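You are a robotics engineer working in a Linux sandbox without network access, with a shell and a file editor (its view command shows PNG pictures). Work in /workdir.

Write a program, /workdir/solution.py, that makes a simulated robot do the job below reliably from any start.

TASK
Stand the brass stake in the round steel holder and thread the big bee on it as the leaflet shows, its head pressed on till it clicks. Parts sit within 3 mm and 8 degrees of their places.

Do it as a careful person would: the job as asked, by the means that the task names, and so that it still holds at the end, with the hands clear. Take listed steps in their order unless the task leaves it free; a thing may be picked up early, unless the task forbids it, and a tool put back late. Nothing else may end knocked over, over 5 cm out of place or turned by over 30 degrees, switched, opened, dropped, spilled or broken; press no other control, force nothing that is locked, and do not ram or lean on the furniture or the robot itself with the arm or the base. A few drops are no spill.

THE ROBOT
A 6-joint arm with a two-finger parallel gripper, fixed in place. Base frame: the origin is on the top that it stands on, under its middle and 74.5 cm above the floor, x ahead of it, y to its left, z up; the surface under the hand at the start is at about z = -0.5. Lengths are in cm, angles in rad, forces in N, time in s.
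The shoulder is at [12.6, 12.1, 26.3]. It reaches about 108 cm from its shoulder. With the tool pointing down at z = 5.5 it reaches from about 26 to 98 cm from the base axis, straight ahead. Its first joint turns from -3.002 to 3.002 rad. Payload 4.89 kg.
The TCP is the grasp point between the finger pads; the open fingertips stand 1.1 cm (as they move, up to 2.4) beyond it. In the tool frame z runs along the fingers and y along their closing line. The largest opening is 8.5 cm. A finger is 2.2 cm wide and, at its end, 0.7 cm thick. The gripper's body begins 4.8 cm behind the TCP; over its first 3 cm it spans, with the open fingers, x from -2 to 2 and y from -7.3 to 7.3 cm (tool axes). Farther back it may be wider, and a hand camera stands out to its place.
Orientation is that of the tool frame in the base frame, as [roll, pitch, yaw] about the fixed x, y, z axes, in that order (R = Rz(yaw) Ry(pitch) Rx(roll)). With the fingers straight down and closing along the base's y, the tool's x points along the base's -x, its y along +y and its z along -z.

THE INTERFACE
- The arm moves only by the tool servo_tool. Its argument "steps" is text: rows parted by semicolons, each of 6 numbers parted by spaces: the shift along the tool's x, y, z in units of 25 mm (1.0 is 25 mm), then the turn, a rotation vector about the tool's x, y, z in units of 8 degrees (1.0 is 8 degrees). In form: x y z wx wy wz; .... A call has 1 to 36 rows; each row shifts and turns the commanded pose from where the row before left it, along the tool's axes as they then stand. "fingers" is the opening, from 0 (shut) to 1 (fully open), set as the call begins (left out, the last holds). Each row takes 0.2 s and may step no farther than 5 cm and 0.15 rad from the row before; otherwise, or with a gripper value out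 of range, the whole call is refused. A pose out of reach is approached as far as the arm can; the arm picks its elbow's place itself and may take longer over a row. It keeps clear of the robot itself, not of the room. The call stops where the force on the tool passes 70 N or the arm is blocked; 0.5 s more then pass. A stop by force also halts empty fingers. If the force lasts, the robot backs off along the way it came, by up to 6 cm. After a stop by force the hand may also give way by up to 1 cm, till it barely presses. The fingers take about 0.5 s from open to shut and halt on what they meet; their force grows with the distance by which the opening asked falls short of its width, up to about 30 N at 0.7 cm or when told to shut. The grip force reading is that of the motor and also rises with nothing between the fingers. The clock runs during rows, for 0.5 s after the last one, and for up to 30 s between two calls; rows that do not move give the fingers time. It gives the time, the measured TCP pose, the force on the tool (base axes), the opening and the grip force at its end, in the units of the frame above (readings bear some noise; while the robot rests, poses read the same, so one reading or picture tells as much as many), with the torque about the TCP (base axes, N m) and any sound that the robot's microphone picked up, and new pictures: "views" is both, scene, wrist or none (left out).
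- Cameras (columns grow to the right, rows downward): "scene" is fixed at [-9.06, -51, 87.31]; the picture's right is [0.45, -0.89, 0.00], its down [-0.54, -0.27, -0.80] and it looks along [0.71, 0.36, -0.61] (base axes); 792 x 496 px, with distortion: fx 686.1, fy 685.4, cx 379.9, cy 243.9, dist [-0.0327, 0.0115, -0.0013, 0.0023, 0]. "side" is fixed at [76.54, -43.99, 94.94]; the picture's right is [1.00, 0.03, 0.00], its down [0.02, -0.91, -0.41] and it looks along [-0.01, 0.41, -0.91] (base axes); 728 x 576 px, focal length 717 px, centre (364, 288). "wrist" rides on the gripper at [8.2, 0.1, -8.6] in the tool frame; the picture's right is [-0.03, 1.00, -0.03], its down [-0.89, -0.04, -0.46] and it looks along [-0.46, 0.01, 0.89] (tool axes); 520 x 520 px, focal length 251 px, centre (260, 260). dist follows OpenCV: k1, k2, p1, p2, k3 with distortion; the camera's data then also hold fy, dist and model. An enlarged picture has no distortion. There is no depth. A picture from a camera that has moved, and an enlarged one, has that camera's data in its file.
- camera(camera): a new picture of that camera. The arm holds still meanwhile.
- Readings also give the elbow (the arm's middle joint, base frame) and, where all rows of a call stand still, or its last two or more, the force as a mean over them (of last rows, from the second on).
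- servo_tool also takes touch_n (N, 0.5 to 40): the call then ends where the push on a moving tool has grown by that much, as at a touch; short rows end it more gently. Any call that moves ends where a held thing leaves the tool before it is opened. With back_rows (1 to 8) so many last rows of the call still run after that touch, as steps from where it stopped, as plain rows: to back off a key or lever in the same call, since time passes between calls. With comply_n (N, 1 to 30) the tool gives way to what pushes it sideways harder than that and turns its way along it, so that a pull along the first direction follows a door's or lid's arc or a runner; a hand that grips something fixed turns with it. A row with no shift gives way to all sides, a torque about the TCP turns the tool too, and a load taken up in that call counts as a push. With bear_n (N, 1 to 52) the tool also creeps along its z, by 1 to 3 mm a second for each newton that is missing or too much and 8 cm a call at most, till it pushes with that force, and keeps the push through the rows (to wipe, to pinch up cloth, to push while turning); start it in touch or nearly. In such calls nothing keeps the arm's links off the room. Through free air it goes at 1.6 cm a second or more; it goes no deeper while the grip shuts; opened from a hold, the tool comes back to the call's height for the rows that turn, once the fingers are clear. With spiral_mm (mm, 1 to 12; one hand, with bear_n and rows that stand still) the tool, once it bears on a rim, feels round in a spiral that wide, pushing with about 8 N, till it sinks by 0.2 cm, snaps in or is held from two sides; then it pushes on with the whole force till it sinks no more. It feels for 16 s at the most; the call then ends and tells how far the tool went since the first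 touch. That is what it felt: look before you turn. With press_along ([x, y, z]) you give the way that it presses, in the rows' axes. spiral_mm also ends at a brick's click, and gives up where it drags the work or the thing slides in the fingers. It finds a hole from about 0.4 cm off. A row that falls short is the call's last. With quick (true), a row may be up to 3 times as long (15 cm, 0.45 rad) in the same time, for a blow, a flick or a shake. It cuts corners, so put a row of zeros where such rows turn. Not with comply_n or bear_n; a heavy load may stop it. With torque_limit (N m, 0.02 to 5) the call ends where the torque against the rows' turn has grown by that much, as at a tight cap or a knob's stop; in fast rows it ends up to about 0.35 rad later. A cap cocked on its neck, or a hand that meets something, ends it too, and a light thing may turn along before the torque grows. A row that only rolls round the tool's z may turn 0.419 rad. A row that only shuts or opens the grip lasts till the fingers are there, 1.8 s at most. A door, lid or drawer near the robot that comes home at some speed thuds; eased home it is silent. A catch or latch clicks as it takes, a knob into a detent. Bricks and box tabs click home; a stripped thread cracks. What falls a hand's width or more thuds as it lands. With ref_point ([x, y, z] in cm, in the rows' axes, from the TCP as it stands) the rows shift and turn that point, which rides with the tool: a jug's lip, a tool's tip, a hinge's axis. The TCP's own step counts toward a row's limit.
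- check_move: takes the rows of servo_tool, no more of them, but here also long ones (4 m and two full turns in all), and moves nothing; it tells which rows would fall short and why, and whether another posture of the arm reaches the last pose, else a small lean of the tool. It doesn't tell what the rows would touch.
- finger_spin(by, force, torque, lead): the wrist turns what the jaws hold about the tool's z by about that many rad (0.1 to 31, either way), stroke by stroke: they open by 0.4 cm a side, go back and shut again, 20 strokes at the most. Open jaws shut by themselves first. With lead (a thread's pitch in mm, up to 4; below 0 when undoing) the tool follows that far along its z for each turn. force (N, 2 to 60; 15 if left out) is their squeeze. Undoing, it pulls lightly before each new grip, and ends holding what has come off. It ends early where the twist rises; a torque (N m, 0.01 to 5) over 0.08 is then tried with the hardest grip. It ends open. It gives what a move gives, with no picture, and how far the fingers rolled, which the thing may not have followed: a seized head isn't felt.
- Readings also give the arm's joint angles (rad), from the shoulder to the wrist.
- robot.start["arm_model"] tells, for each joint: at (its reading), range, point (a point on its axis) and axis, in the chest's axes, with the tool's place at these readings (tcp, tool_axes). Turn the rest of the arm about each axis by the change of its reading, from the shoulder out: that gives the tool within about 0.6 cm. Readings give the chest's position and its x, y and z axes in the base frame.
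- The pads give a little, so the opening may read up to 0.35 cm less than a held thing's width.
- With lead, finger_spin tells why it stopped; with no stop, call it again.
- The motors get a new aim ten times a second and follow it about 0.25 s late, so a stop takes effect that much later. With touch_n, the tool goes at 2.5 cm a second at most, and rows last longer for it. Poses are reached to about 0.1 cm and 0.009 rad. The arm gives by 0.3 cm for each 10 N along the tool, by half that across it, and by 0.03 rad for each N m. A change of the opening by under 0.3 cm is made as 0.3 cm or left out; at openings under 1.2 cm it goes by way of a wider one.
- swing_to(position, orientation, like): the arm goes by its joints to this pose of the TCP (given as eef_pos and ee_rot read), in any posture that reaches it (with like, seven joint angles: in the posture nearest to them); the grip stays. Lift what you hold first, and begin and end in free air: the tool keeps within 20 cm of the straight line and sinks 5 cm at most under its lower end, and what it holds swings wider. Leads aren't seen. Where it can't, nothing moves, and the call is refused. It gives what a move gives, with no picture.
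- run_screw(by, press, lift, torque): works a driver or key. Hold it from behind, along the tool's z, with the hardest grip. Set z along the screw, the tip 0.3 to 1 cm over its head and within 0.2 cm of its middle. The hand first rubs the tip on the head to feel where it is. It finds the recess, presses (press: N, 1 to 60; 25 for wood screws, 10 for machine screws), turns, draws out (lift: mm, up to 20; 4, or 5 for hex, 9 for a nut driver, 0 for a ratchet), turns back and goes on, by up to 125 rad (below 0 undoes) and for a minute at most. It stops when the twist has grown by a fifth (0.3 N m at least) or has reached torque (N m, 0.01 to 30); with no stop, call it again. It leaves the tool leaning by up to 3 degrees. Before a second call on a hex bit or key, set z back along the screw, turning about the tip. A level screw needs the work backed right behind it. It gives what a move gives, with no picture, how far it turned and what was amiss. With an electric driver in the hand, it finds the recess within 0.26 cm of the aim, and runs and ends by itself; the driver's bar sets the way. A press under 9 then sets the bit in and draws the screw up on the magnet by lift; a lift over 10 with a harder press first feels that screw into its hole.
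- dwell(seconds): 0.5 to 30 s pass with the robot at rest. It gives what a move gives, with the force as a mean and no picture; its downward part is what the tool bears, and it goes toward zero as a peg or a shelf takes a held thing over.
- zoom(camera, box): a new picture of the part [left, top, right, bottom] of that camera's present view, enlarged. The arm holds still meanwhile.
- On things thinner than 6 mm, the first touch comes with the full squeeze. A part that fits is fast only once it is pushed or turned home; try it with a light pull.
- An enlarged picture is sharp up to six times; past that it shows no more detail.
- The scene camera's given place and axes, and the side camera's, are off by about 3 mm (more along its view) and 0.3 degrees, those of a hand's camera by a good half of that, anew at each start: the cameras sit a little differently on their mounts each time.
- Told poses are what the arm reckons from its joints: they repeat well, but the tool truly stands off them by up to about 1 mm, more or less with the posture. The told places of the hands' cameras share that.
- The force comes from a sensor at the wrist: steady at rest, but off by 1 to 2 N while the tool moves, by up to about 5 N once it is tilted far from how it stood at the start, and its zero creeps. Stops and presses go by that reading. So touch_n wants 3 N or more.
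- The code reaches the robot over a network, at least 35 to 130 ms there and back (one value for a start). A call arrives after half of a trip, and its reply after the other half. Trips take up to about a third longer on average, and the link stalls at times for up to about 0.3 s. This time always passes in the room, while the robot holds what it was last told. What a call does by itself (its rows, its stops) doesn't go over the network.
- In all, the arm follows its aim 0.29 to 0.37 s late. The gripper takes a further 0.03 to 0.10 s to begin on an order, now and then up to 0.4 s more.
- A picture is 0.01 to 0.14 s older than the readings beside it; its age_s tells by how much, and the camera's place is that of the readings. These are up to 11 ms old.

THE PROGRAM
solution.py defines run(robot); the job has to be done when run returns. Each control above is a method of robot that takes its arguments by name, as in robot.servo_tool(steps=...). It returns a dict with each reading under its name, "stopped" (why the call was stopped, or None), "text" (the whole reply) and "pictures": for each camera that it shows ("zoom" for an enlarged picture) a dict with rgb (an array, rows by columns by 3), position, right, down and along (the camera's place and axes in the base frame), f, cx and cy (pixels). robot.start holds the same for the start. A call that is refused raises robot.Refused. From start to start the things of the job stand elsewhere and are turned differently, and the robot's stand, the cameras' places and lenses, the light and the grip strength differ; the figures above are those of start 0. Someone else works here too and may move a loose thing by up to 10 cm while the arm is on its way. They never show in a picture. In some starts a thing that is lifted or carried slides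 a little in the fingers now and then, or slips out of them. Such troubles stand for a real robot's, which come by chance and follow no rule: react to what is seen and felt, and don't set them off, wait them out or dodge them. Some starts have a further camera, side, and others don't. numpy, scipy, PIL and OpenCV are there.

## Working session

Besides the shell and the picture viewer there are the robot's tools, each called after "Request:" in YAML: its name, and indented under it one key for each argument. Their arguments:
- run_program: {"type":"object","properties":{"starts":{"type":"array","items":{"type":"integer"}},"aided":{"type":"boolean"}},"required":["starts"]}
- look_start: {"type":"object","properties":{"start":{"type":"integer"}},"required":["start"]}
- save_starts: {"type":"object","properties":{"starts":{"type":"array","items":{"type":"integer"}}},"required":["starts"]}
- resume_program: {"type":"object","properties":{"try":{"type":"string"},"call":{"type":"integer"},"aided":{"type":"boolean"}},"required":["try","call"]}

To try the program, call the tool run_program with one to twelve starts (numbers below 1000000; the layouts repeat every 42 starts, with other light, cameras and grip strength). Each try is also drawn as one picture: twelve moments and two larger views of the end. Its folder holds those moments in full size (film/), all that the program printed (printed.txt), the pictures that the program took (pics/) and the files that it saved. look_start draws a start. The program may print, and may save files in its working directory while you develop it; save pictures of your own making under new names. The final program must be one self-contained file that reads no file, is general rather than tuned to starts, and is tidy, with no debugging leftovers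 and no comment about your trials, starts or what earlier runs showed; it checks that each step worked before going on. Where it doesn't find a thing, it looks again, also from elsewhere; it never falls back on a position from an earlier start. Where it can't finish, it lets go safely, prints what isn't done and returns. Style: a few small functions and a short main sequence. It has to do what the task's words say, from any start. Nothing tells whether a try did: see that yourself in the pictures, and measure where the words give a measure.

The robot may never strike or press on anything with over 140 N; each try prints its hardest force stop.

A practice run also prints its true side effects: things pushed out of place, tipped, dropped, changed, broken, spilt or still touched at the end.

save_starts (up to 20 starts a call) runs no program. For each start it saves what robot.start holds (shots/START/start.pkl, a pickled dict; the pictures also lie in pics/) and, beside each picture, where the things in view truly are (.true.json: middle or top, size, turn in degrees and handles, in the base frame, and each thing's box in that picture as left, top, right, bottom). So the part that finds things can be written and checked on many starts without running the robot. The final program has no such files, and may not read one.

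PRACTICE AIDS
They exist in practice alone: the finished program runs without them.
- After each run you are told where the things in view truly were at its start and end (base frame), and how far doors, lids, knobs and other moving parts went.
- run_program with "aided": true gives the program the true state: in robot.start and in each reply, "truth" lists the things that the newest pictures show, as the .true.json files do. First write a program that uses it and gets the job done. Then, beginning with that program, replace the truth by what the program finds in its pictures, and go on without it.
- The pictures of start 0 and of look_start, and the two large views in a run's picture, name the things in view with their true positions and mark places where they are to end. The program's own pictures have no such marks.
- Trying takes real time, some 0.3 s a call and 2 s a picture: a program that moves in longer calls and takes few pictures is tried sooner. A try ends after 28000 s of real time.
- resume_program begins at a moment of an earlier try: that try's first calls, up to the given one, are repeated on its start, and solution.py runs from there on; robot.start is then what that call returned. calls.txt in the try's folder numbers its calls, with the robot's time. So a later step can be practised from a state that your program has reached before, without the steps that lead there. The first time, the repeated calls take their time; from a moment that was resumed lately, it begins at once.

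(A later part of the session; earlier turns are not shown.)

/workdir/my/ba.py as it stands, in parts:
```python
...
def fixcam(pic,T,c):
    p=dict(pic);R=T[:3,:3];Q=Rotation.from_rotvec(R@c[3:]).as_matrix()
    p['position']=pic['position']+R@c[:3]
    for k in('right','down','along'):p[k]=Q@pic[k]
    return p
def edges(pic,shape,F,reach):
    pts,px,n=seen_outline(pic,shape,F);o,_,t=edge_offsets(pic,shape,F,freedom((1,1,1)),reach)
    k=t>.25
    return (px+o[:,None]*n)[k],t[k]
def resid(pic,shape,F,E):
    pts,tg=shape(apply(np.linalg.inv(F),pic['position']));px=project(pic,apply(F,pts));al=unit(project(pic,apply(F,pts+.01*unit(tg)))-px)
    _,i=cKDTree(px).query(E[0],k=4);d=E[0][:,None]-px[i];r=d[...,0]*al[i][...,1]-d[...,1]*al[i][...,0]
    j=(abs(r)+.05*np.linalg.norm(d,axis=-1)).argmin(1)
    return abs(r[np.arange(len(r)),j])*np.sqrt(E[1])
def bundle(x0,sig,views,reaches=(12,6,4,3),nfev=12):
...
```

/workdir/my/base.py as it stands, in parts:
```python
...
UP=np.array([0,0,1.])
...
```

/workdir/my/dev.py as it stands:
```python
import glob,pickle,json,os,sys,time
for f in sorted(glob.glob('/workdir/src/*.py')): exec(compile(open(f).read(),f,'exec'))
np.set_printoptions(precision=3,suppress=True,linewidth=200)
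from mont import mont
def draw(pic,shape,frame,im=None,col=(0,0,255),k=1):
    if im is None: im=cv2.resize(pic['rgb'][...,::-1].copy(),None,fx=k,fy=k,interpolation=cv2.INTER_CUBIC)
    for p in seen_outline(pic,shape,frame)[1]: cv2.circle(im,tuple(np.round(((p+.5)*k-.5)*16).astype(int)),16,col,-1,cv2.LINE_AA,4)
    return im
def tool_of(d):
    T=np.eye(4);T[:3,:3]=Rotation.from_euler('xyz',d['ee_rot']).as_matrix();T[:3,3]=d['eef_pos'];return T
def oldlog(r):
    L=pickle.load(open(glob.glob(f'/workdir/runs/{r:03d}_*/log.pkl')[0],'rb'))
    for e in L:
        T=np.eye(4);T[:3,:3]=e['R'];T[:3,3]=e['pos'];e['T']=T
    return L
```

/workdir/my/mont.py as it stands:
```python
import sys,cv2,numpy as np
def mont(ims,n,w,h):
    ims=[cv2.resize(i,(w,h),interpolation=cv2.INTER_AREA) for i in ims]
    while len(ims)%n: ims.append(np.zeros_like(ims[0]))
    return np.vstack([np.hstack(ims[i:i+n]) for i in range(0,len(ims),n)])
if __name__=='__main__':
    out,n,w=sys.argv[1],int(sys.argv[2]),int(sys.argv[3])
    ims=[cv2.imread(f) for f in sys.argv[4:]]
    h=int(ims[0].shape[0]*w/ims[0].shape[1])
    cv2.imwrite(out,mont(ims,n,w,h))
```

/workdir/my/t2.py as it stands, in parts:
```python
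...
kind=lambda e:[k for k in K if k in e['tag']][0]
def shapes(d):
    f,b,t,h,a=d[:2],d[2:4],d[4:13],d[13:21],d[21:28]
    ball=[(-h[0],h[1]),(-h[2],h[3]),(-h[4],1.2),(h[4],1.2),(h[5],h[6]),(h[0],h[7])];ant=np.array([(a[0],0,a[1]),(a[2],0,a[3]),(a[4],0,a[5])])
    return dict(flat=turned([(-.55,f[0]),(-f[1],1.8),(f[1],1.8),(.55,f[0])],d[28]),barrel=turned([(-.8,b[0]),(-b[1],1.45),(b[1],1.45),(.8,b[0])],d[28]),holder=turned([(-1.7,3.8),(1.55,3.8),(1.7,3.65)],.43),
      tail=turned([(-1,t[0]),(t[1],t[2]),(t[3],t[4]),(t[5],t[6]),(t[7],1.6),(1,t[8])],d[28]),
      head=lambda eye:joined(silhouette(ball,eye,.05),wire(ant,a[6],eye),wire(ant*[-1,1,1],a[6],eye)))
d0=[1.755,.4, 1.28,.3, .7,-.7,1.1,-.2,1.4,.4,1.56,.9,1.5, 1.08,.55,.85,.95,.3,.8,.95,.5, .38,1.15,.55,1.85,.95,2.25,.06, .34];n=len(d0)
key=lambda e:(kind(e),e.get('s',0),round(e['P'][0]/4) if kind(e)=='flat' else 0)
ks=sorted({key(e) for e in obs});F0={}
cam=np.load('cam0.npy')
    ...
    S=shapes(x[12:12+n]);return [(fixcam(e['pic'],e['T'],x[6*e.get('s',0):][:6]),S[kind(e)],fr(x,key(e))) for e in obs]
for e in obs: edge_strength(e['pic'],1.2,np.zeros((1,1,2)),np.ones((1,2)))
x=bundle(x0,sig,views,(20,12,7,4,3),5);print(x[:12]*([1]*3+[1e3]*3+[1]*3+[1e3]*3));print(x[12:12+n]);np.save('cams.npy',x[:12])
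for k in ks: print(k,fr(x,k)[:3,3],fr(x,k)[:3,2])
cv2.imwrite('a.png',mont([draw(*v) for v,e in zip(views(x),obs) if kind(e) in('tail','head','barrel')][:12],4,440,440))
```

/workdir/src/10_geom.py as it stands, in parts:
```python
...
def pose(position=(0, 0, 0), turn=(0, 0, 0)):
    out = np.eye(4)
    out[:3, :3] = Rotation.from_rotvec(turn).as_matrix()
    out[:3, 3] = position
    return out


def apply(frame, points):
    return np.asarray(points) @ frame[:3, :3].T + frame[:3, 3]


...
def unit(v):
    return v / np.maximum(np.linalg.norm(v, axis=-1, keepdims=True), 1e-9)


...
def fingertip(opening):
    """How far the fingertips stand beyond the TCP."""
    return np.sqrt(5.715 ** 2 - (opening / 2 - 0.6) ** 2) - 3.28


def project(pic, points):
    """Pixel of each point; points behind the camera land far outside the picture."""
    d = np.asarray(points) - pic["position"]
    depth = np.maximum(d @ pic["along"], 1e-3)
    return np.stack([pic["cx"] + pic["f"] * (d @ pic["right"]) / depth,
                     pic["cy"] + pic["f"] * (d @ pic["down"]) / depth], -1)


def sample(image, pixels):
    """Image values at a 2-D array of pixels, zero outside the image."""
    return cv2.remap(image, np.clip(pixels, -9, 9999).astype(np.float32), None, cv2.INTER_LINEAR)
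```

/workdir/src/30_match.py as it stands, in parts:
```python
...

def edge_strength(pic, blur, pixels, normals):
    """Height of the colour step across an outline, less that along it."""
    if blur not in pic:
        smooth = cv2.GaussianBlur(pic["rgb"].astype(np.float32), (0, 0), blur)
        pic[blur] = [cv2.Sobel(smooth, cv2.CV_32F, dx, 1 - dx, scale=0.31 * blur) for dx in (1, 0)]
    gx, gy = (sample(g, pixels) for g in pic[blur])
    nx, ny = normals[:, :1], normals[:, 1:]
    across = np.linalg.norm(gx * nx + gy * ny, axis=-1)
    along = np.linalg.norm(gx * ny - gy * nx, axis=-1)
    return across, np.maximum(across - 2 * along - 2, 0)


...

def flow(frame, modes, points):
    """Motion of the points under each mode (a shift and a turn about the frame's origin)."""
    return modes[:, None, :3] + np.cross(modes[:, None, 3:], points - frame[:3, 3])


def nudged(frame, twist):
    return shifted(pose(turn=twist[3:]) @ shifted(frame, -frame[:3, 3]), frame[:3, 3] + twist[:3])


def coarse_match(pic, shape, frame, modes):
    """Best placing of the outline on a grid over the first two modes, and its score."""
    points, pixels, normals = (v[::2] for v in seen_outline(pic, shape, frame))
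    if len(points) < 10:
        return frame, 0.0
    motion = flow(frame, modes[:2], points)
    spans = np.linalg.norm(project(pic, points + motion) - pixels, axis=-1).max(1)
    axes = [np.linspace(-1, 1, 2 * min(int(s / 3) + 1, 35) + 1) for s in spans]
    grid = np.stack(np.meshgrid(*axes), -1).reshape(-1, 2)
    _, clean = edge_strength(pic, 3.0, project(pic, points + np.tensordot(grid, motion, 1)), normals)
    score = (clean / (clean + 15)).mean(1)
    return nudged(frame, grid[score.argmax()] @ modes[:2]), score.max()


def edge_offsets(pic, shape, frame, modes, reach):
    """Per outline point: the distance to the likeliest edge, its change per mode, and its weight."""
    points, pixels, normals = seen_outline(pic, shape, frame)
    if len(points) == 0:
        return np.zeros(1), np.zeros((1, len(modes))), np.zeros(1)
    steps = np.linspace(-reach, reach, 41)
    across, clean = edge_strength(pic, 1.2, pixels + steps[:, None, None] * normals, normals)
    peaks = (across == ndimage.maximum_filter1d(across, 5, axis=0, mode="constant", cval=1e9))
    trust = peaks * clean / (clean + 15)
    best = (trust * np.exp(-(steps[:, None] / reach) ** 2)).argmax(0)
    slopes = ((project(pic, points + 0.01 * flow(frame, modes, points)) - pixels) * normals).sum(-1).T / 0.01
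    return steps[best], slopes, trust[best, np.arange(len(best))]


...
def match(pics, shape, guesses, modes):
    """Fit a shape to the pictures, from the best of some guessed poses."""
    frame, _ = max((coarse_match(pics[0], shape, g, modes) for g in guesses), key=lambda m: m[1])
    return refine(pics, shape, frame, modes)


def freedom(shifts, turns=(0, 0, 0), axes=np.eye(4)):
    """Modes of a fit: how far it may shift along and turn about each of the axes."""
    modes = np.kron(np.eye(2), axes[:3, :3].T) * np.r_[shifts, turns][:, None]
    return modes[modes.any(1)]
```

View /workdir/my/a.png

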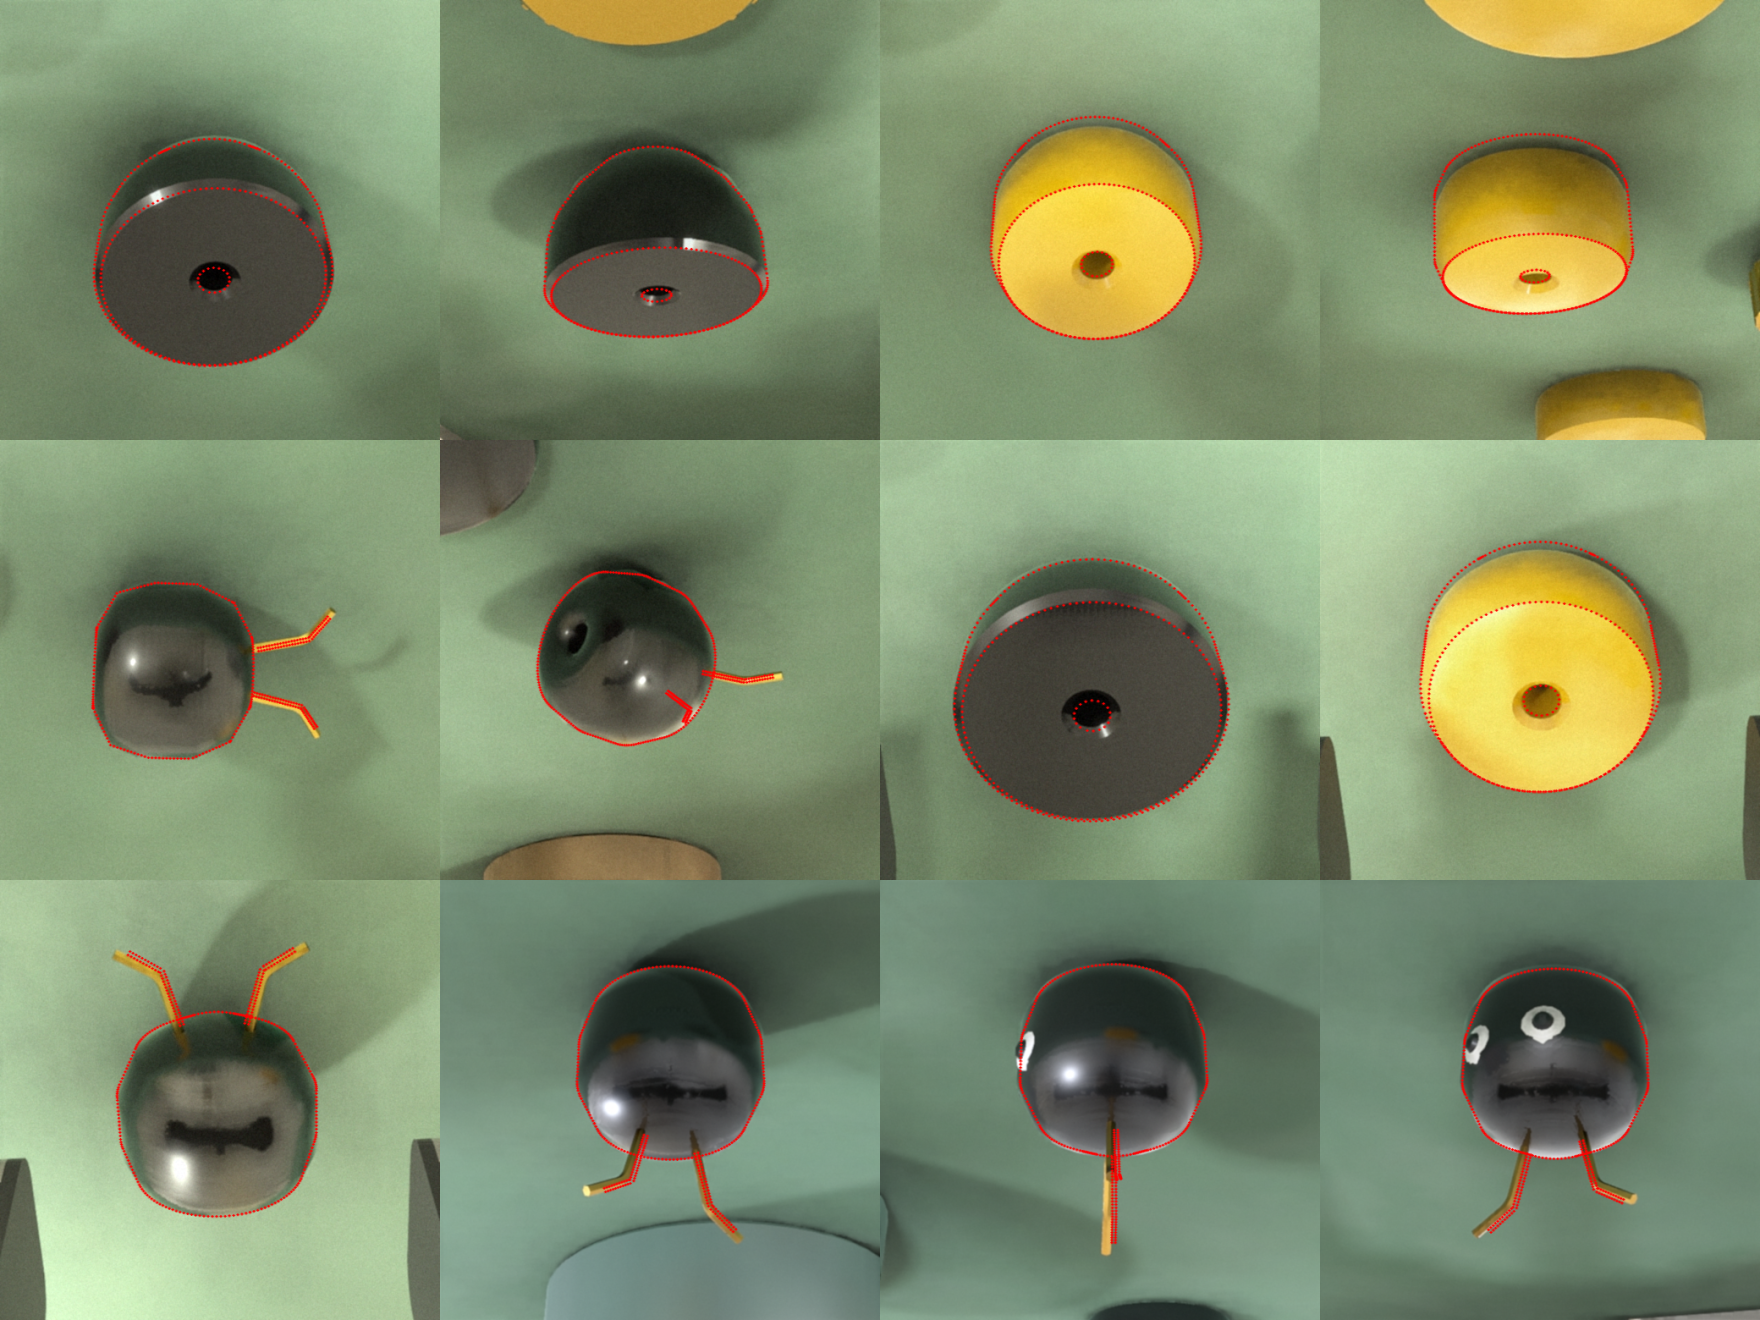

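```bash
cd /workdir/my; cat > ../src/20_shapes.py <<'E'
# ---------------------------------------------------------------- shapes
# A shape maps the camera's place in the shape's frame to its outline: rows of a point, the
# tangent there and a half width (0 for an edge, the radius for a wire).

def polyline(corners, spacing=0.08, radius=0.0):
    corners = np.asarray(corners, float)
    sides = np.diff(corners, axis=0)
    ends = np.r_[0, np.cumsum(np.linalg.norm(sides, axis=1))]
    at = np.arange(spacing / 2, ends[-1], spacing)
    i = np.searchsorted(ends, at) - 1
    return np.c_[corners[i] + unit(sides[i]) * (at - ends[i])[:, None], unit(sides[i]), np.full(len(i), radius)]


def circle(z, radius):
    a = np.linspace(0, 2 * np.pi, 73)
    return np.stack([radius * np.cos(a), radius * np.sin(a), np.full(73, z)], 1)


def silhouette(profile, eye, spacing):
    """Outline of a convex turned body given as (height, radius) pairs."""
    points = np.concatenate([circle(z, r) for z, r in profile])
    rays = (points - eye) @ np.linalg.svd((points.mean(0) - eye)[None])[2].T
    hull = cv2.convexHull((1e3 * rays[:, 1:] / rays[:, :1]).astype(np.float32), returnPoints=False)[:, 0]
    return polyline(points[np.r_[hull, hull[0]]], spacing)


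def turned(profile, rims=()):
    """Shape of a turned body: its silhouette and the rims on the end that faces the camera."""
    spacing = max(r for _, r in profile) / 22

    def shape(eye):
        seen = [polyline(circle(z, r), spacing) for z, r in rims if (eye[2] - z) * np.sign(z) > 1]
        return np.concatenate([silhouette(profile, eye, spacing)] + seen)
    return shape


def both_ends(half):
    return [(-z, r) for z, r in half[::-1]] + half


E
python3 - <<'E'
s=open('../src/30_match.py').read()
a=s.index('def edge_strength');b=s.index('def flow')
s=s[:a]+'''def edge_strength(pic, blur, pixels, normals, widths):
    """Height of the colour step across an outline, and what is left of it beyond the step along it."""
    if blur not in pic:
        smooth = cv2.GaussianBlur(pic["rgb"].astype(np.float32), (0, 0), blur)
        pic[blur] = [cv2.Sobel(smooth, cv2.CV_32F, dx, 1 - dx, scale=0.31 * blur) for dx in (1, 0)]
    flank = normals * (np.maximum(widths, blur) * (widths > 0))[:, None]
    nx, ny = normals.T[:, :, None].astype(np.float32)
    (ax, ay), (bx, by) = ([sample(g, pixels + side) for g in pic[blur]] for side in (flank, -flank))
    product = ((ax * nx + ay * ny) * (bx * nx + by * ny)).sum(-1)
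    across = np.sqrt(np.maximum(np.where(widths > 0, -product, product), 0))
    along = np.sqrt(abs(((ax * ny - ay * nx) * (bx * ny - by * nx)).sum(-1)))
    return across, np.maximum(across - 2 * along - 2, 0)


def seen_outline(pic, shape, frame):
    """A shape's outline as far as it is in the picture: points, pixels, normals and half widths."""
    outline = shape(apply(np.linalg.inv(frame), pic["position"]))
    points = apply(frame, outline[:, :3])
    pixels = project(pic, points)
    along = unit(project(pic, apply(frame, outline[:, :3] + 0.01 * outline[:, 3:6])) - pixels)
    widths = outline[:, 6] * pic["f"] / ((points - pic["position"]) @ pic["along"])
    keep = ((pixels > 3) & (pixels < np.array(pic["rgb"].shape[1::-1]) - 4)).all(1)
    if "fingers" in pic:
        keep &= sample(pic["fingers"], pixels[None])[0] == 0
    return points[keep], pixels[keep], along[keep, ::-1] * [1, -1], widths[keep]


'''+s[b:]
s=s.replace("points, pixels, normals = ","points, pixels, normals, widths = ").replace("motion, 1)), normals)","motion, 1)), normals, widths)").replace("* normals, normals)","* normals, normals, widths)")
open('../src/30_match.py','w').write(s)
s=open('ba.py').read()
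s=s.replace("pts,px,n=seen","pts,px,n,_=seen").replace("pts,tg=shape(apply(np.linalg.inv(F),pic['position']));","o=shape(apply(np.linalg.inv(F),pic['position']));pts,tg=o[:,:3],o[:,3:6];")
open('ba.py','w').write(s)
s=open('t2.py').read()
a=s.index('def shapes');b=s.index('key=lambda')
s=s[:a]+'''def shapes(d):
    f,b,t,h,a,m=d[:3],d[3:6],d[6:15],d[15:24],d[24:30],d[30:]
    ball=[(-h[0],h[1]),(-h[2],h[3]),(-h[4],1.2),(h[4],1.2),(h[5],h[6]),(h[8],h[7])];ant=np.array([(a[0],0,a[1]),(a[2],0,a[3]),(a[4],0,a[5])])
    hole=lambda z:[(z,m[0]),(z-m[1],m[2])]
    return dict(flat=turned(both_ends([(f[1],1.8),(f[2],f[0])]),[(f[2],f[0])]+hole(m[3])),barrel=turned(both_ends([(b[1],1.45),(b[2],b[0])]),[(b[2],b[0])]+hole(m[4])),holder=turned([(-1.7,3.8),(1.55,3.8),(1.7,3.65)],[(1.7,3.65),(1.7,.43)]),
      tail=turned([(-1,t[0]),(t[1],t[2]),(t[3],t[4]),(t[5],t[6]),(t[7],1.6),(1,t[8])],[(1,t[8])]+hole(1.)),
      head=lambda eye:np.concatenate([silhouette(ball,eye,.05),polyline(ant,.02,.055),polyline(ant*[-1,1,1],.02,.055)]))
d0=[1.755,.3,.53, 1.33,.3,.69, .8,-.55,1.22,-.13,1.47,.3,1.57,.9,1.5, 1.08,.56,.82,1.04,.3,.82,.96,.5,1.08, .38,1.15,.57,1.87,1.03,2.2, .35,.12,.23,.55,.8];n=len(d0)
'''+s[b:]
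s=s.replace("np.ones((1,2)))","np.ones((1,2)),np.zeros(1))").replace("(20,12,7,4,3),5","(20,12,9,7,5,4,3,3),8").replace(",4,440,440",",6,330,330")
open('t2.py','w').write(s)
E
time python3 t2.py
cat > t3.py <<'E'
from ba import *
cam=np.load('cams.npy')[:6]
p=json.load(open('../runs/004_start0/pics/011_zoom.json'));p={k:np.array(v) for k,v in p.items()};p['rgb']=cv2.imread('../runs/004_start0/pics/011_zoom.png')[...,::-1].copy()
ps=[p]+[fixcam(e['pic'],e['T'],cam) for e in oldlog(5) if 'wings' in e['tag']]
F=pose([97.85,-4.0,0.05],np.radians(-11)*UP);ims=[]
X,Y=np.meshgrid(np.arange(-6.5,6.5,.01),np.arange(3,-1.5,-.01))
for p in ps:
    im=sample(p['rgb'][...,::-1].copy(),project(p,apply(F,np.stack([X,Y,.14*(abs(X)-.6)],-1))))
    im[::100]=im[:,50::100]=255;ims.append(im)
cv2.imwrite('b.png',cv2.resize(np.vstack(ims),None,fx=.7,fy=.7,interpolation=cv2.INTER_AREA))
E
python3 t3.py
```

```text
('holder', 0, 0) [75.67   5.429  1.188] 0.7944785276073619
('tail', 0, 0) [57.923 14.601  0.487] 0.7110481586402266
('flat', 0, 16) [62.714  6.637  0.08 ] 0.7155425219941349
('flat', 0, 21) [ 83.852 -11.008   0.091] 0.6070381231671554
('flat', 0, 14) [57.72  -8.645  0.083] 0.7888563049853372
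('barrel', 0, 0) [60.813 -2.734  0.284] 0.8422535211267606
('head', 0, 0) [83.388 -5.45   0.696] 0.4326923076923077
('head', 1, 0) [73.987 -4.447  1.099] 0.459214501510574
20 0.4125814874601112 7601
12 0.4014793037959042 8133
9 0.37584563685619715 8080
7 0.3385196643301542 7947
5 0.3251182170087003 7873
4 0.31147625820638514 7753
3 0.2907094351258874 7579
3 0.28108529245579006 7554
[  0.064   0.03    0.035  -4.29   -0.341  -2.168   0.045   0.059   0.244   9.398 -11.522   8.016]
[ 1.755  0.398  0.503  1.333  0.405  0.682  0.815 -0.511  1.241 -0.108  1.473  0.188  1.566  0.897  1.5    0.998  0.59   0.763  1.027  0.331  0.872  0.972  0.48   1.15   0.42   1.143  0.613  1.894
  1.049  2.158  0.341  0.104  0.237  0.551  0.803]
('barrel', 0, 0) [60.831 -2.746  0.316] [-0.  0.  1.]
('flat', 0, 14) [57.786 -8.635  0.094] [-0. -0.  1.]
('flat', 0, 16) [62.781  6.664  0.077] [-0. -0.  1.]
('flat', 0, 21) [ 83.937 -10.985   0.091] [0. 0. 1.]
('head', 0, 0) [83.377 -5.566  0.759] [-0.387  0.922 -0.01 ]
('head', 1, 0) [74.07 -4.75  0.89] [ 0.003 -0.003  1.   ]
('holder', 0, 0) [75.677  5.408  1.239] [-0.  0.  1.]
('tail', 0, 0) [57.942 14.559  0.508] [-0.  0.  1.]
real	1m30.630s
user	1m39.872s
sys	0m0.404s
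```

View /workdir/my/b.png

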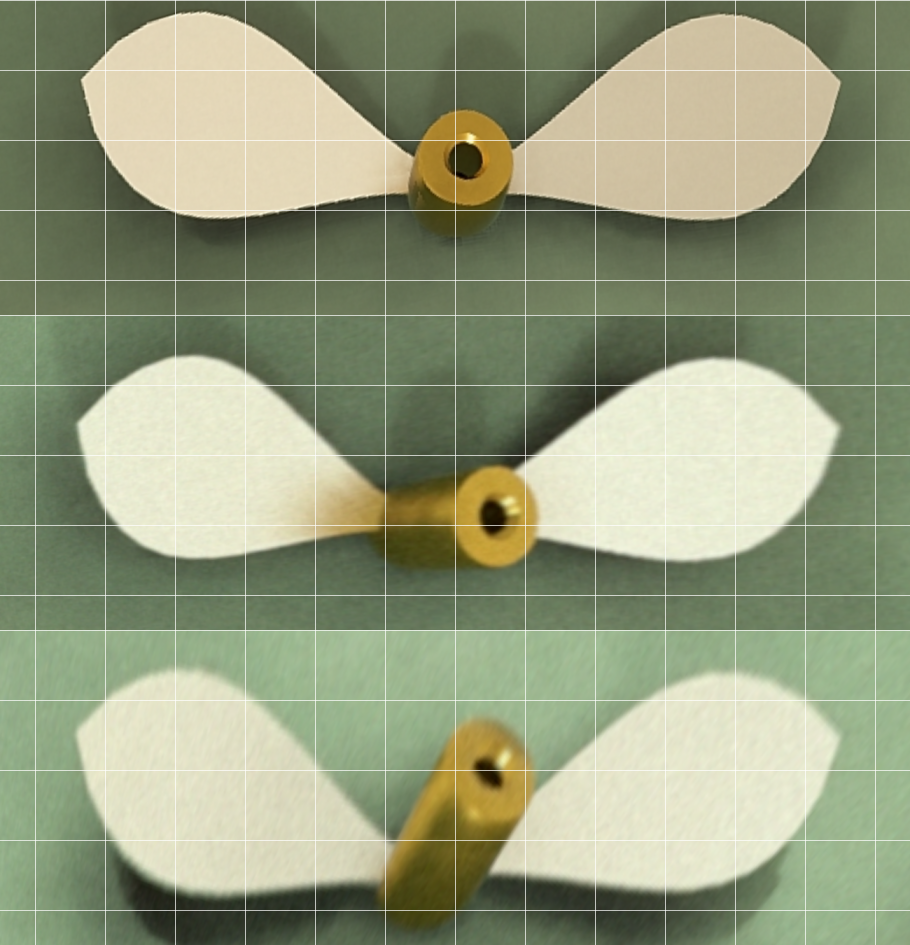

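```bash
cd /workdir/my; cat > t3.py <<'E'
from ba import *
cam=np.load('cams.npy')[:6]
fx=lambda e:fixcam(e['pic'],e['T'],cam)
L7=oldlog(7);L6=oldlog(6);L5=oldlog(5)
ps=[fx(e) for e in L5+L7 if e['tag'] in('pair of large wings','pre_wings')]
B=np.array([(.9,-.23),(1.93,-.37),(2.93,-.56),(3.71,-.59),(4.43,-.36),(4.93,.11),(5.26,.69),(5.43,1.37),(4.93,1.94),(4.36,2.26),(3.71,2.34),(2.93,2.13),(1.93,1.37),(.9,.5)])
def wsh(d):
    b=d[7:].reshape(-1,2);P=np.c_[b,d[0]+d[1]*b[:,0]+d[2]*b[:,1]]
    hub=turned(both_ends([(d[3]-d[4],.7),(d[3],.7-d[4])]),[(d[3],.7-d[4]),(d[3],d[5]),(d[3]-.1,d[6])])
    return lambda eye:np.concatenate([hub(eye),polyline(P),polyline(P*[-1,1,1])])
d0=np.r_[-.15,.14,0,.55,.04,.34,.237,B.ravel()]
F,q=match(ps,wsh(d0),[pose([98,-3.6,0.09],np.radians(-11)*UP)],freedom((.5,.5,.01),(0,0,.05)));print(F[:3,3],q)
views=lambda x:[(p,wsh(x[6:]),nudged(F,x[:6])) for p in ps]
x=bundle(np.r_[np.zeros(6),d0],np.r_[.1,.1,.002,1e-4,1e-4,.05,[.1]*7,[.03]*28],views,(12,8,5,4,3),8);print(x[:13],'\n',np.round(x[13:],2).reshape(-1,2).tolist())
ims=[draw(*v) for v in views(x)][1:]
ball=[(-1.0,.59),(-.76,1.03),(-.33,1.2),(.33,1.2),(.87,.97),(1.15,.48)];ant=np.array([(.42,0,1.14),(.61,0,1.89),(1.05,0,2.16)])
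hs=lambda eye:np.concatenate([silhouette(ball,eye,.08),polyline(ant,.08,.055),polyline(ant*[-1,1,1],.08,.055)])
for e in [e for e in L5 if 'head' in e['tag']][:1]+[e for e in oldlog(8) if 'pre' in e['tag']]:
    p=fx(e);F,q=match([p],hs,[pose([83.33,-5.55,.74],np.radians(-157)*UP)@pose(turn=(np.pi/2,0,0))],freedom((.3,.3,.1),(.05,.05,.05)));print(F[:3,3],q);ims.append(draw(p,hs,F))
def ssh(d):
    col=both_ends([(d[1]-d[2],.6),(d[1],.6-d[2])]);col=[(z+d[0],r) for z,r in col]
    def sh(eye):
        o=silhouette([(15,.2),(16-d[3],.2),(16,d[4])],eye,.02);o=o[o[:,2]>15.2]
        return np.concatenate([o,silhouette(col,eye,.03),polyline(circle(*col[-1]),.03),polyline([(0,0,3),(0,0,5)],.1,.2),polyline([(0,0,7.5),(0,0,15)],.1,.2)])
    return sh
d0=[6.4,.6,.05,.25,.08];ps=[fx(e) for e in L6[:8]]
F=pose([89.17,6.17,.1],(-.025,.04,0))
for p in (ps[3],ps[5],ps[7]): F,q=match([p],ssh(d0),[F],freedom((0,0,0),(.02,.02,0)))
views=lambda x:[(p,ssh(x[6:]),nudged(F,x[:6])) for p in ps]
x=bundle(np.r_[np.zeros(6),d0],np.r_[.1,.1,.1,.02,.02,1e-4,[.1]*5],views,(25,18,12,8,5,4,3),8);print(x,nudged(F,x[:6])[:3,2:].T)
ims+=[draw(*views(x)[i]) for i in (1,2,4,5)]
cv2.imwrite('a.png',mont(ims,4,480,480))
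L9=pickle.load(open('../runs/009_start0/log.pkl','rb'))[:4]
def psh(w,d):
    y,z=w/2+d[0],fingertip(w)+d[1];x=1.1+d[2]
    segs=np.array([[(.7,y,z),(-.7,y,z)],[(-x,y,z-.4),(-x,y,z-3.2)],[(x,y+d[3],z-.4),(x,y+d[3],z-3.5)],[(x,y+d[4],z-.4),(x,y+d[4],z-3.5)],[(x,y+.2,z-d[5]),(x,y+.7,z-d[5])]])
    return lambda eye:np.concatenate([polyline(s*[1,k,1],.03) for s in segs for k in(1,-1)])
for e in L9: e['T']=np.eye(4);e['T'][:3,:3]=e['R'];e['T'][:3,3]=e['pos'];e['p']=fx(e)
for sel in (L9[:2],L9[2:3],L9[3:]):
    views=lambda x:[(e['p'],psh(e['w'],x[2:]),e['T']@pose((x[0],x[1],0))) for e in sel]
    x=bundle(np.r_[0,0,0,0,0,.13,.75,3.75],np.array([.1]*8),views,(15,8,5,3),8);print(sel[0]['w'],x)
E
python3 t3.py | grep -vE "^[0-9]+ [0-9.]+ [0-9]+$"
```

```text
[97.836 -3.946  0.081] 0.5153284671532846
[ 0.011 -0.01   0.008 -0.    -0.    -0.008 -0.491  0.202  0.058  0.516  0.028  0.287  0.266] 
 [[0.9, -0.07], [1.93, -0.27], [2.93, -0.47], [3.69, -0.54], [4.43, -0.34], [4.92, 0.12], [5.25, 0.69], [5.44, 1.38], [4.93, 1.91], [4.34, 2.26], [3.57, 2.39], [2.75, 2.09], [1.93, 1.44], [0.9, 0.58]]
[83.402 -5.55   0.731] 0.7816901408450704
[83.392 -5.606  0.718] 0.7055214723926381
[-0.01  -0.031  0.066 -0.001 -0.003  0.     6.394  0.576  0.042  0.231  0.077] [[ 0.039  0.03   0.999]
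 [89.16   6.139  0.166]]
8.51 [-0.017  0.011  0.003 -0.009 -0.006  0.159  0.664  3.74 ]
4.01 [-0.01  -0.001  0.     0.004 -0.016  0.162  0.67   3.721]
1.99 [ 0.006  0.001  0.011  0.006 -0.003  0.155  0.66   3.748]
```

View /workdir/my/a.png

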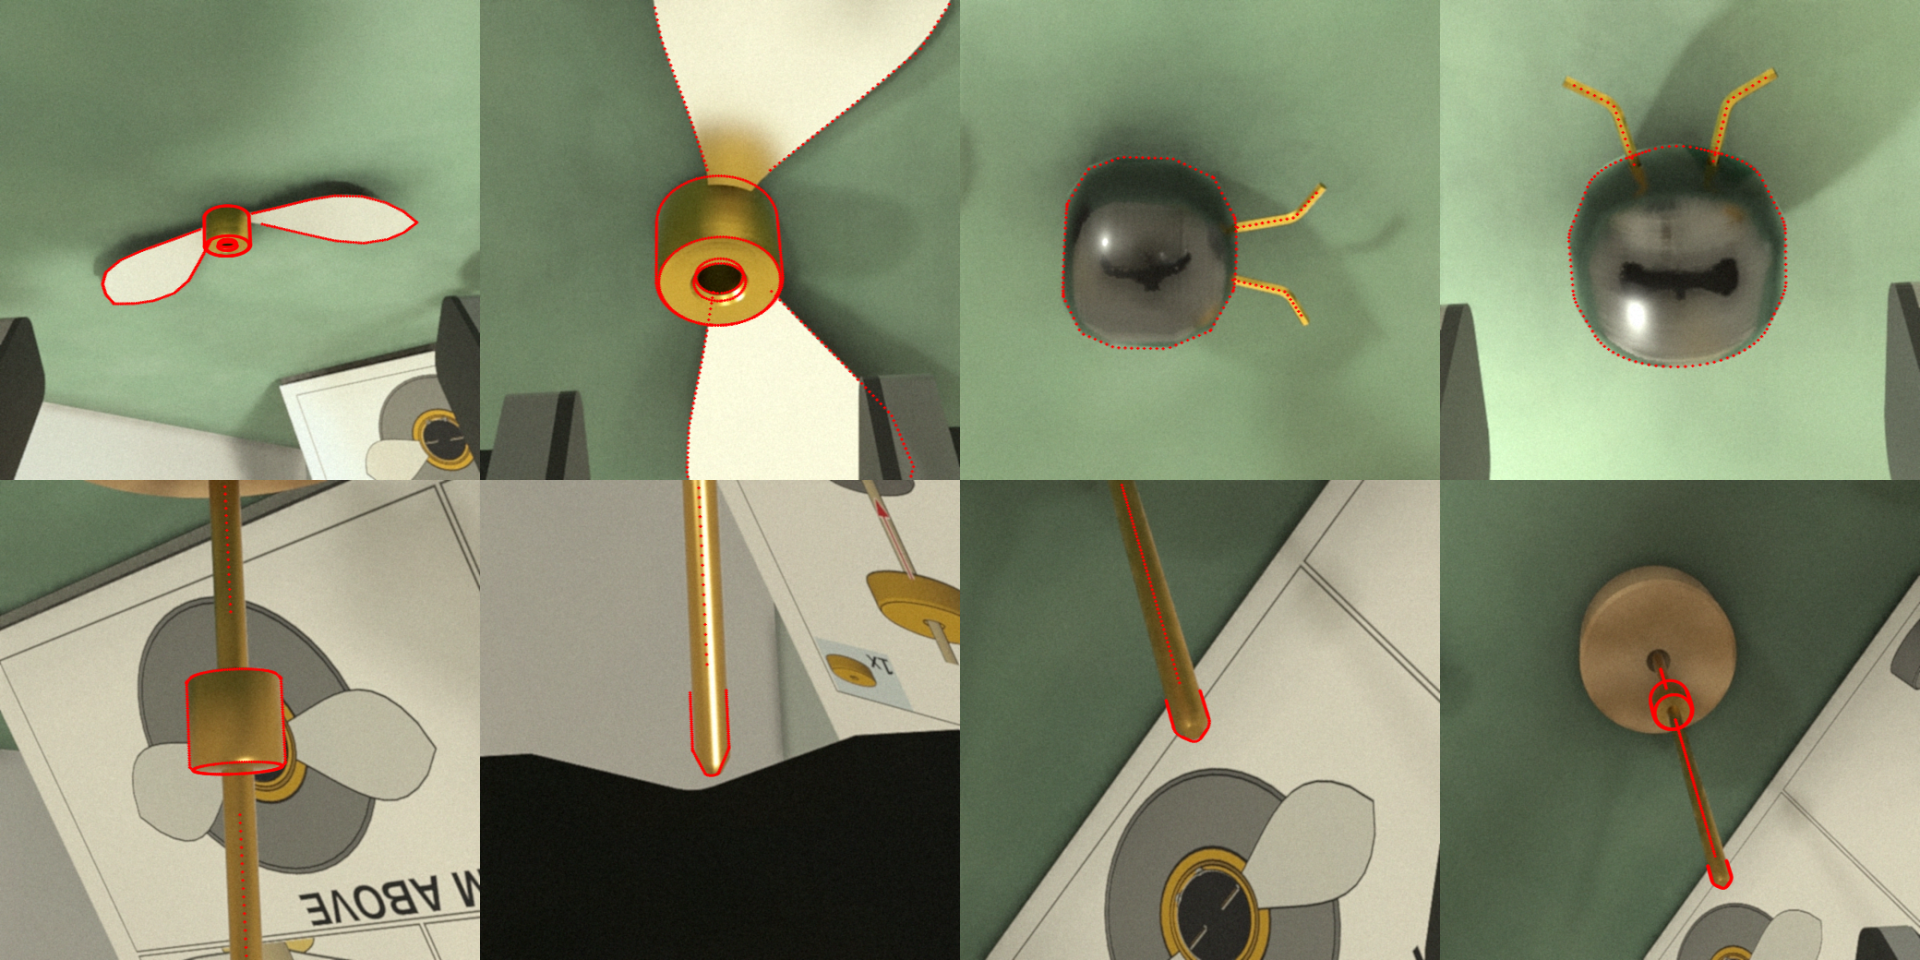

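```bash
cd /workdir/my; cat >> ../src/20_shapes.py <<'E'
def bore(z, mouth=0.34, radius=0.237):
    return [(z, mouth), (z - mouth + radius, radius)]


def placed(shape, frame):
    def moved(eye):
        outline = shape(apply(np.linalg.inv(frame), eye))
        return np.c_[apply(frame, outline[:, :3]), outline[:, 3:6] @ frame[:3, :3].T, outline[:, 6]]
    return moved


def together(*shapes):
    return lambda eye: np.concatenate([shape(eye) for shape in shapes])


def unhidden(outline, eye, radius):
    """Drop what lies behind a ball of this radius round the origin."""
    rays = unit(outline[:, :3] - eye)
    behind = (outline[:, :3] * rays).sum(1) > 0
    return outline[~behind | (np.linalg.norm(np.cross(rays, eye), axis=1) > radius)]


def head_shape(eye):
    ball = [(-1.02, 0.59), (-0.76, 1.03), (-0.33, 1.2), (0.33, 1.2), (0.87, 0.97), (1.15, 0.48)]
    feeler = np.array([(0.42, 0, 1.14), (0.61, 0, 1.89), (1.1, 0, 2.19)])
    feelers = [unhidden(polyline(feeler * [side, 1, 1], 0.025, 0.055), eye, 1.15) for side in (1, -1)]
    return np.concatenate([silhouette(ball, eye, 0.055)] + feelers)


hub_shape = turned(both_ends([(0.49, 0.7), (0.52, 0.67)]), both_ends([(0.52, 0.67), (0.52, 0.29)]))


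def wings_shape(eye):
    x = np.array([0.9, 1.93, 2.93, 3.69, 4.43, 4.92, 5.25, 5.44, 4.93, 4.34, 3.57, 2.75, 1.93, 0.9])
    y = np.array([-0.07, -0.27, -0.47, -0.54, -0.34, 0.12, 0.69, 1.38, 1.91, 2.26, 2.39, 2.09, 1.44, 0.58])
    blade = np.c_[x, y, 0.202 * x + 0.058 * y - 0.49]
    return np.concatenate([hub_shape(eye)] + [unhidden(polyline(blade * [side, 1, 1], 0.07), eye, 0.8)
                                              for side in (1, -1)])


def point_shape(eye):
    """A pointed end of the stake, up to z = 0."""
    outline = silhouette([(-1.0, 0.2), (-0.23, 0.2), (0.0, 0.077)], eye, 0.025)
    return outline[outline[:, 2] > -0.6]


def rod_shape(low, high):
    return lambda eye: polyline([low * UP, high * UP], 0.1, 0.2)


def pads_shape(opening):
    """Straight edges of the finger pads in the tool frame."""
    y, z = opening / 2, fingertip(opening)
    edges = np.array([[(0.7, y, z), (-0.7, y, z)], [(-1.1, y, z - 0.4), (-1.1, y, z - 3.2)],
                      [(1.1, y + 0.66, z - 0.4), (1.1, y + 0.66, z - 3.5)]])
    return lambda eye: np.concatenate([polyline(e * [1, side, 1], 0.04) for e in edges for side in (1, -1)])


E
cat > t1.py <<'E'
from dev import *
import re
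D=[]
for s in sorted(map(int,os.listdir('../shots'))):
    d=pickle.load(open(f'../shots/{s}/start.pkl','rb'));p=d['pictures']['wrist'];T=tool_of(d)
    F,q=match([p],pads_shape(8.5),[T@pose(z*UP) for z in np.arange(-.75,.8,.25)],freedom((.7,.7,.7),axes=T))
    D.append(np.r_[(np.linalg.inv(T)@F)[:3,3],q])
D=np.array(D);print(D[0],D.mean(0),D.std(0),D.min(0),D.max(0))
E=np.array([np.r_[np.fromstring(m[0],sep=' '),np.fromstring(m[1],sep=' ')] for m in re.findall(r'err \[(.*?)\] \[(.*?)\]',open('../runs/005_start0/printed.txt').read())])
print(E.std(0),np.cumsum(E,0).std(0),abs(np.cumsum(E,0)).max(0))
def table_mask(pic):
    logs=np.log(cv2.GaussianBlur(pic['rgb'].astype(np.float32),(0,0),1.0)+8)
    green=logs[...,1]-(logs[...,0]+logs[...,2])/2; warm=logs[...,0]-logs[...,2]
    g=green-.25*np.maximum(warm,0)
    likely=(logs[...,1]>logs[...,0]+.03)&(logs[...,1]>logs[...,2])
    likely&=green>.6*np.percentile(green[likely],90)
    g0,w0=np.median(green[likely]),np.median(warm[likely])
    return (green>.55*g0)&(abs(warm-w0)<.27),g0,w0
ims=[];o=[]
for s in range(42):
    d=pickle.load(open(f'../shots/{s}/start.pkl','rb'))
    for c in d['pictures']:
        m,g0,w0=table_mask(d['pictures'][c]);o.append((g0,w0,s,c,m,d['pictures'][c]['rgb']))
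o.sort(key=lambda v:v[0]);sel=o[:6]+o[-1:];o.sort(key=lambda v:v[1]);sel+=o[:1]+o[-2:]+[v for v in o if v[2:4] in((5,'scene'),(7,'side'))]
for g0,w0,s,c,m,rgb in sel:
    im=rgb[...,::-1].copy();im[m]=(im[m]*.5+[90,0,110]);ims.append(im);print(s,c,'%.2f %.2f'%(g0,w0),end='; ')
cv2.imwrite('a.png',mont(ims,4,480,380))
E
python3 t1.py
```

```text
[-0.021 -0.104 -0.091  0.931] [-0.05  -0.034 -0.13   0.886] [0.16  0.129 0.235 0.117] [-0.463 -0.428 -0.725  0.349] [0.267 0.183 0.435 0.97 ]
[0.055 0.059 0.041 0.003 0.003 0.004] [0.125 0.092 0.047 0.002 0.003 0.003] [0.388 0.267 0.11  0.007 0.007 0.013]
33 side 0.06 0.00; 16 wrist 0.07 0.03; 26 wrist 0.08 -0.12; 10 scene 0.10 0.06; 10 wrist 0.10 -0.08; 10 side 0.10 0.07; 32 wrist 0.28 -0.12; 29 scene 0.20 -0.24; 11 scene 0.15 0.18; 13 wrist 0.13 0.18; 5 scene 0.26 -0.15; 7 side 0.20 0.09; 
```

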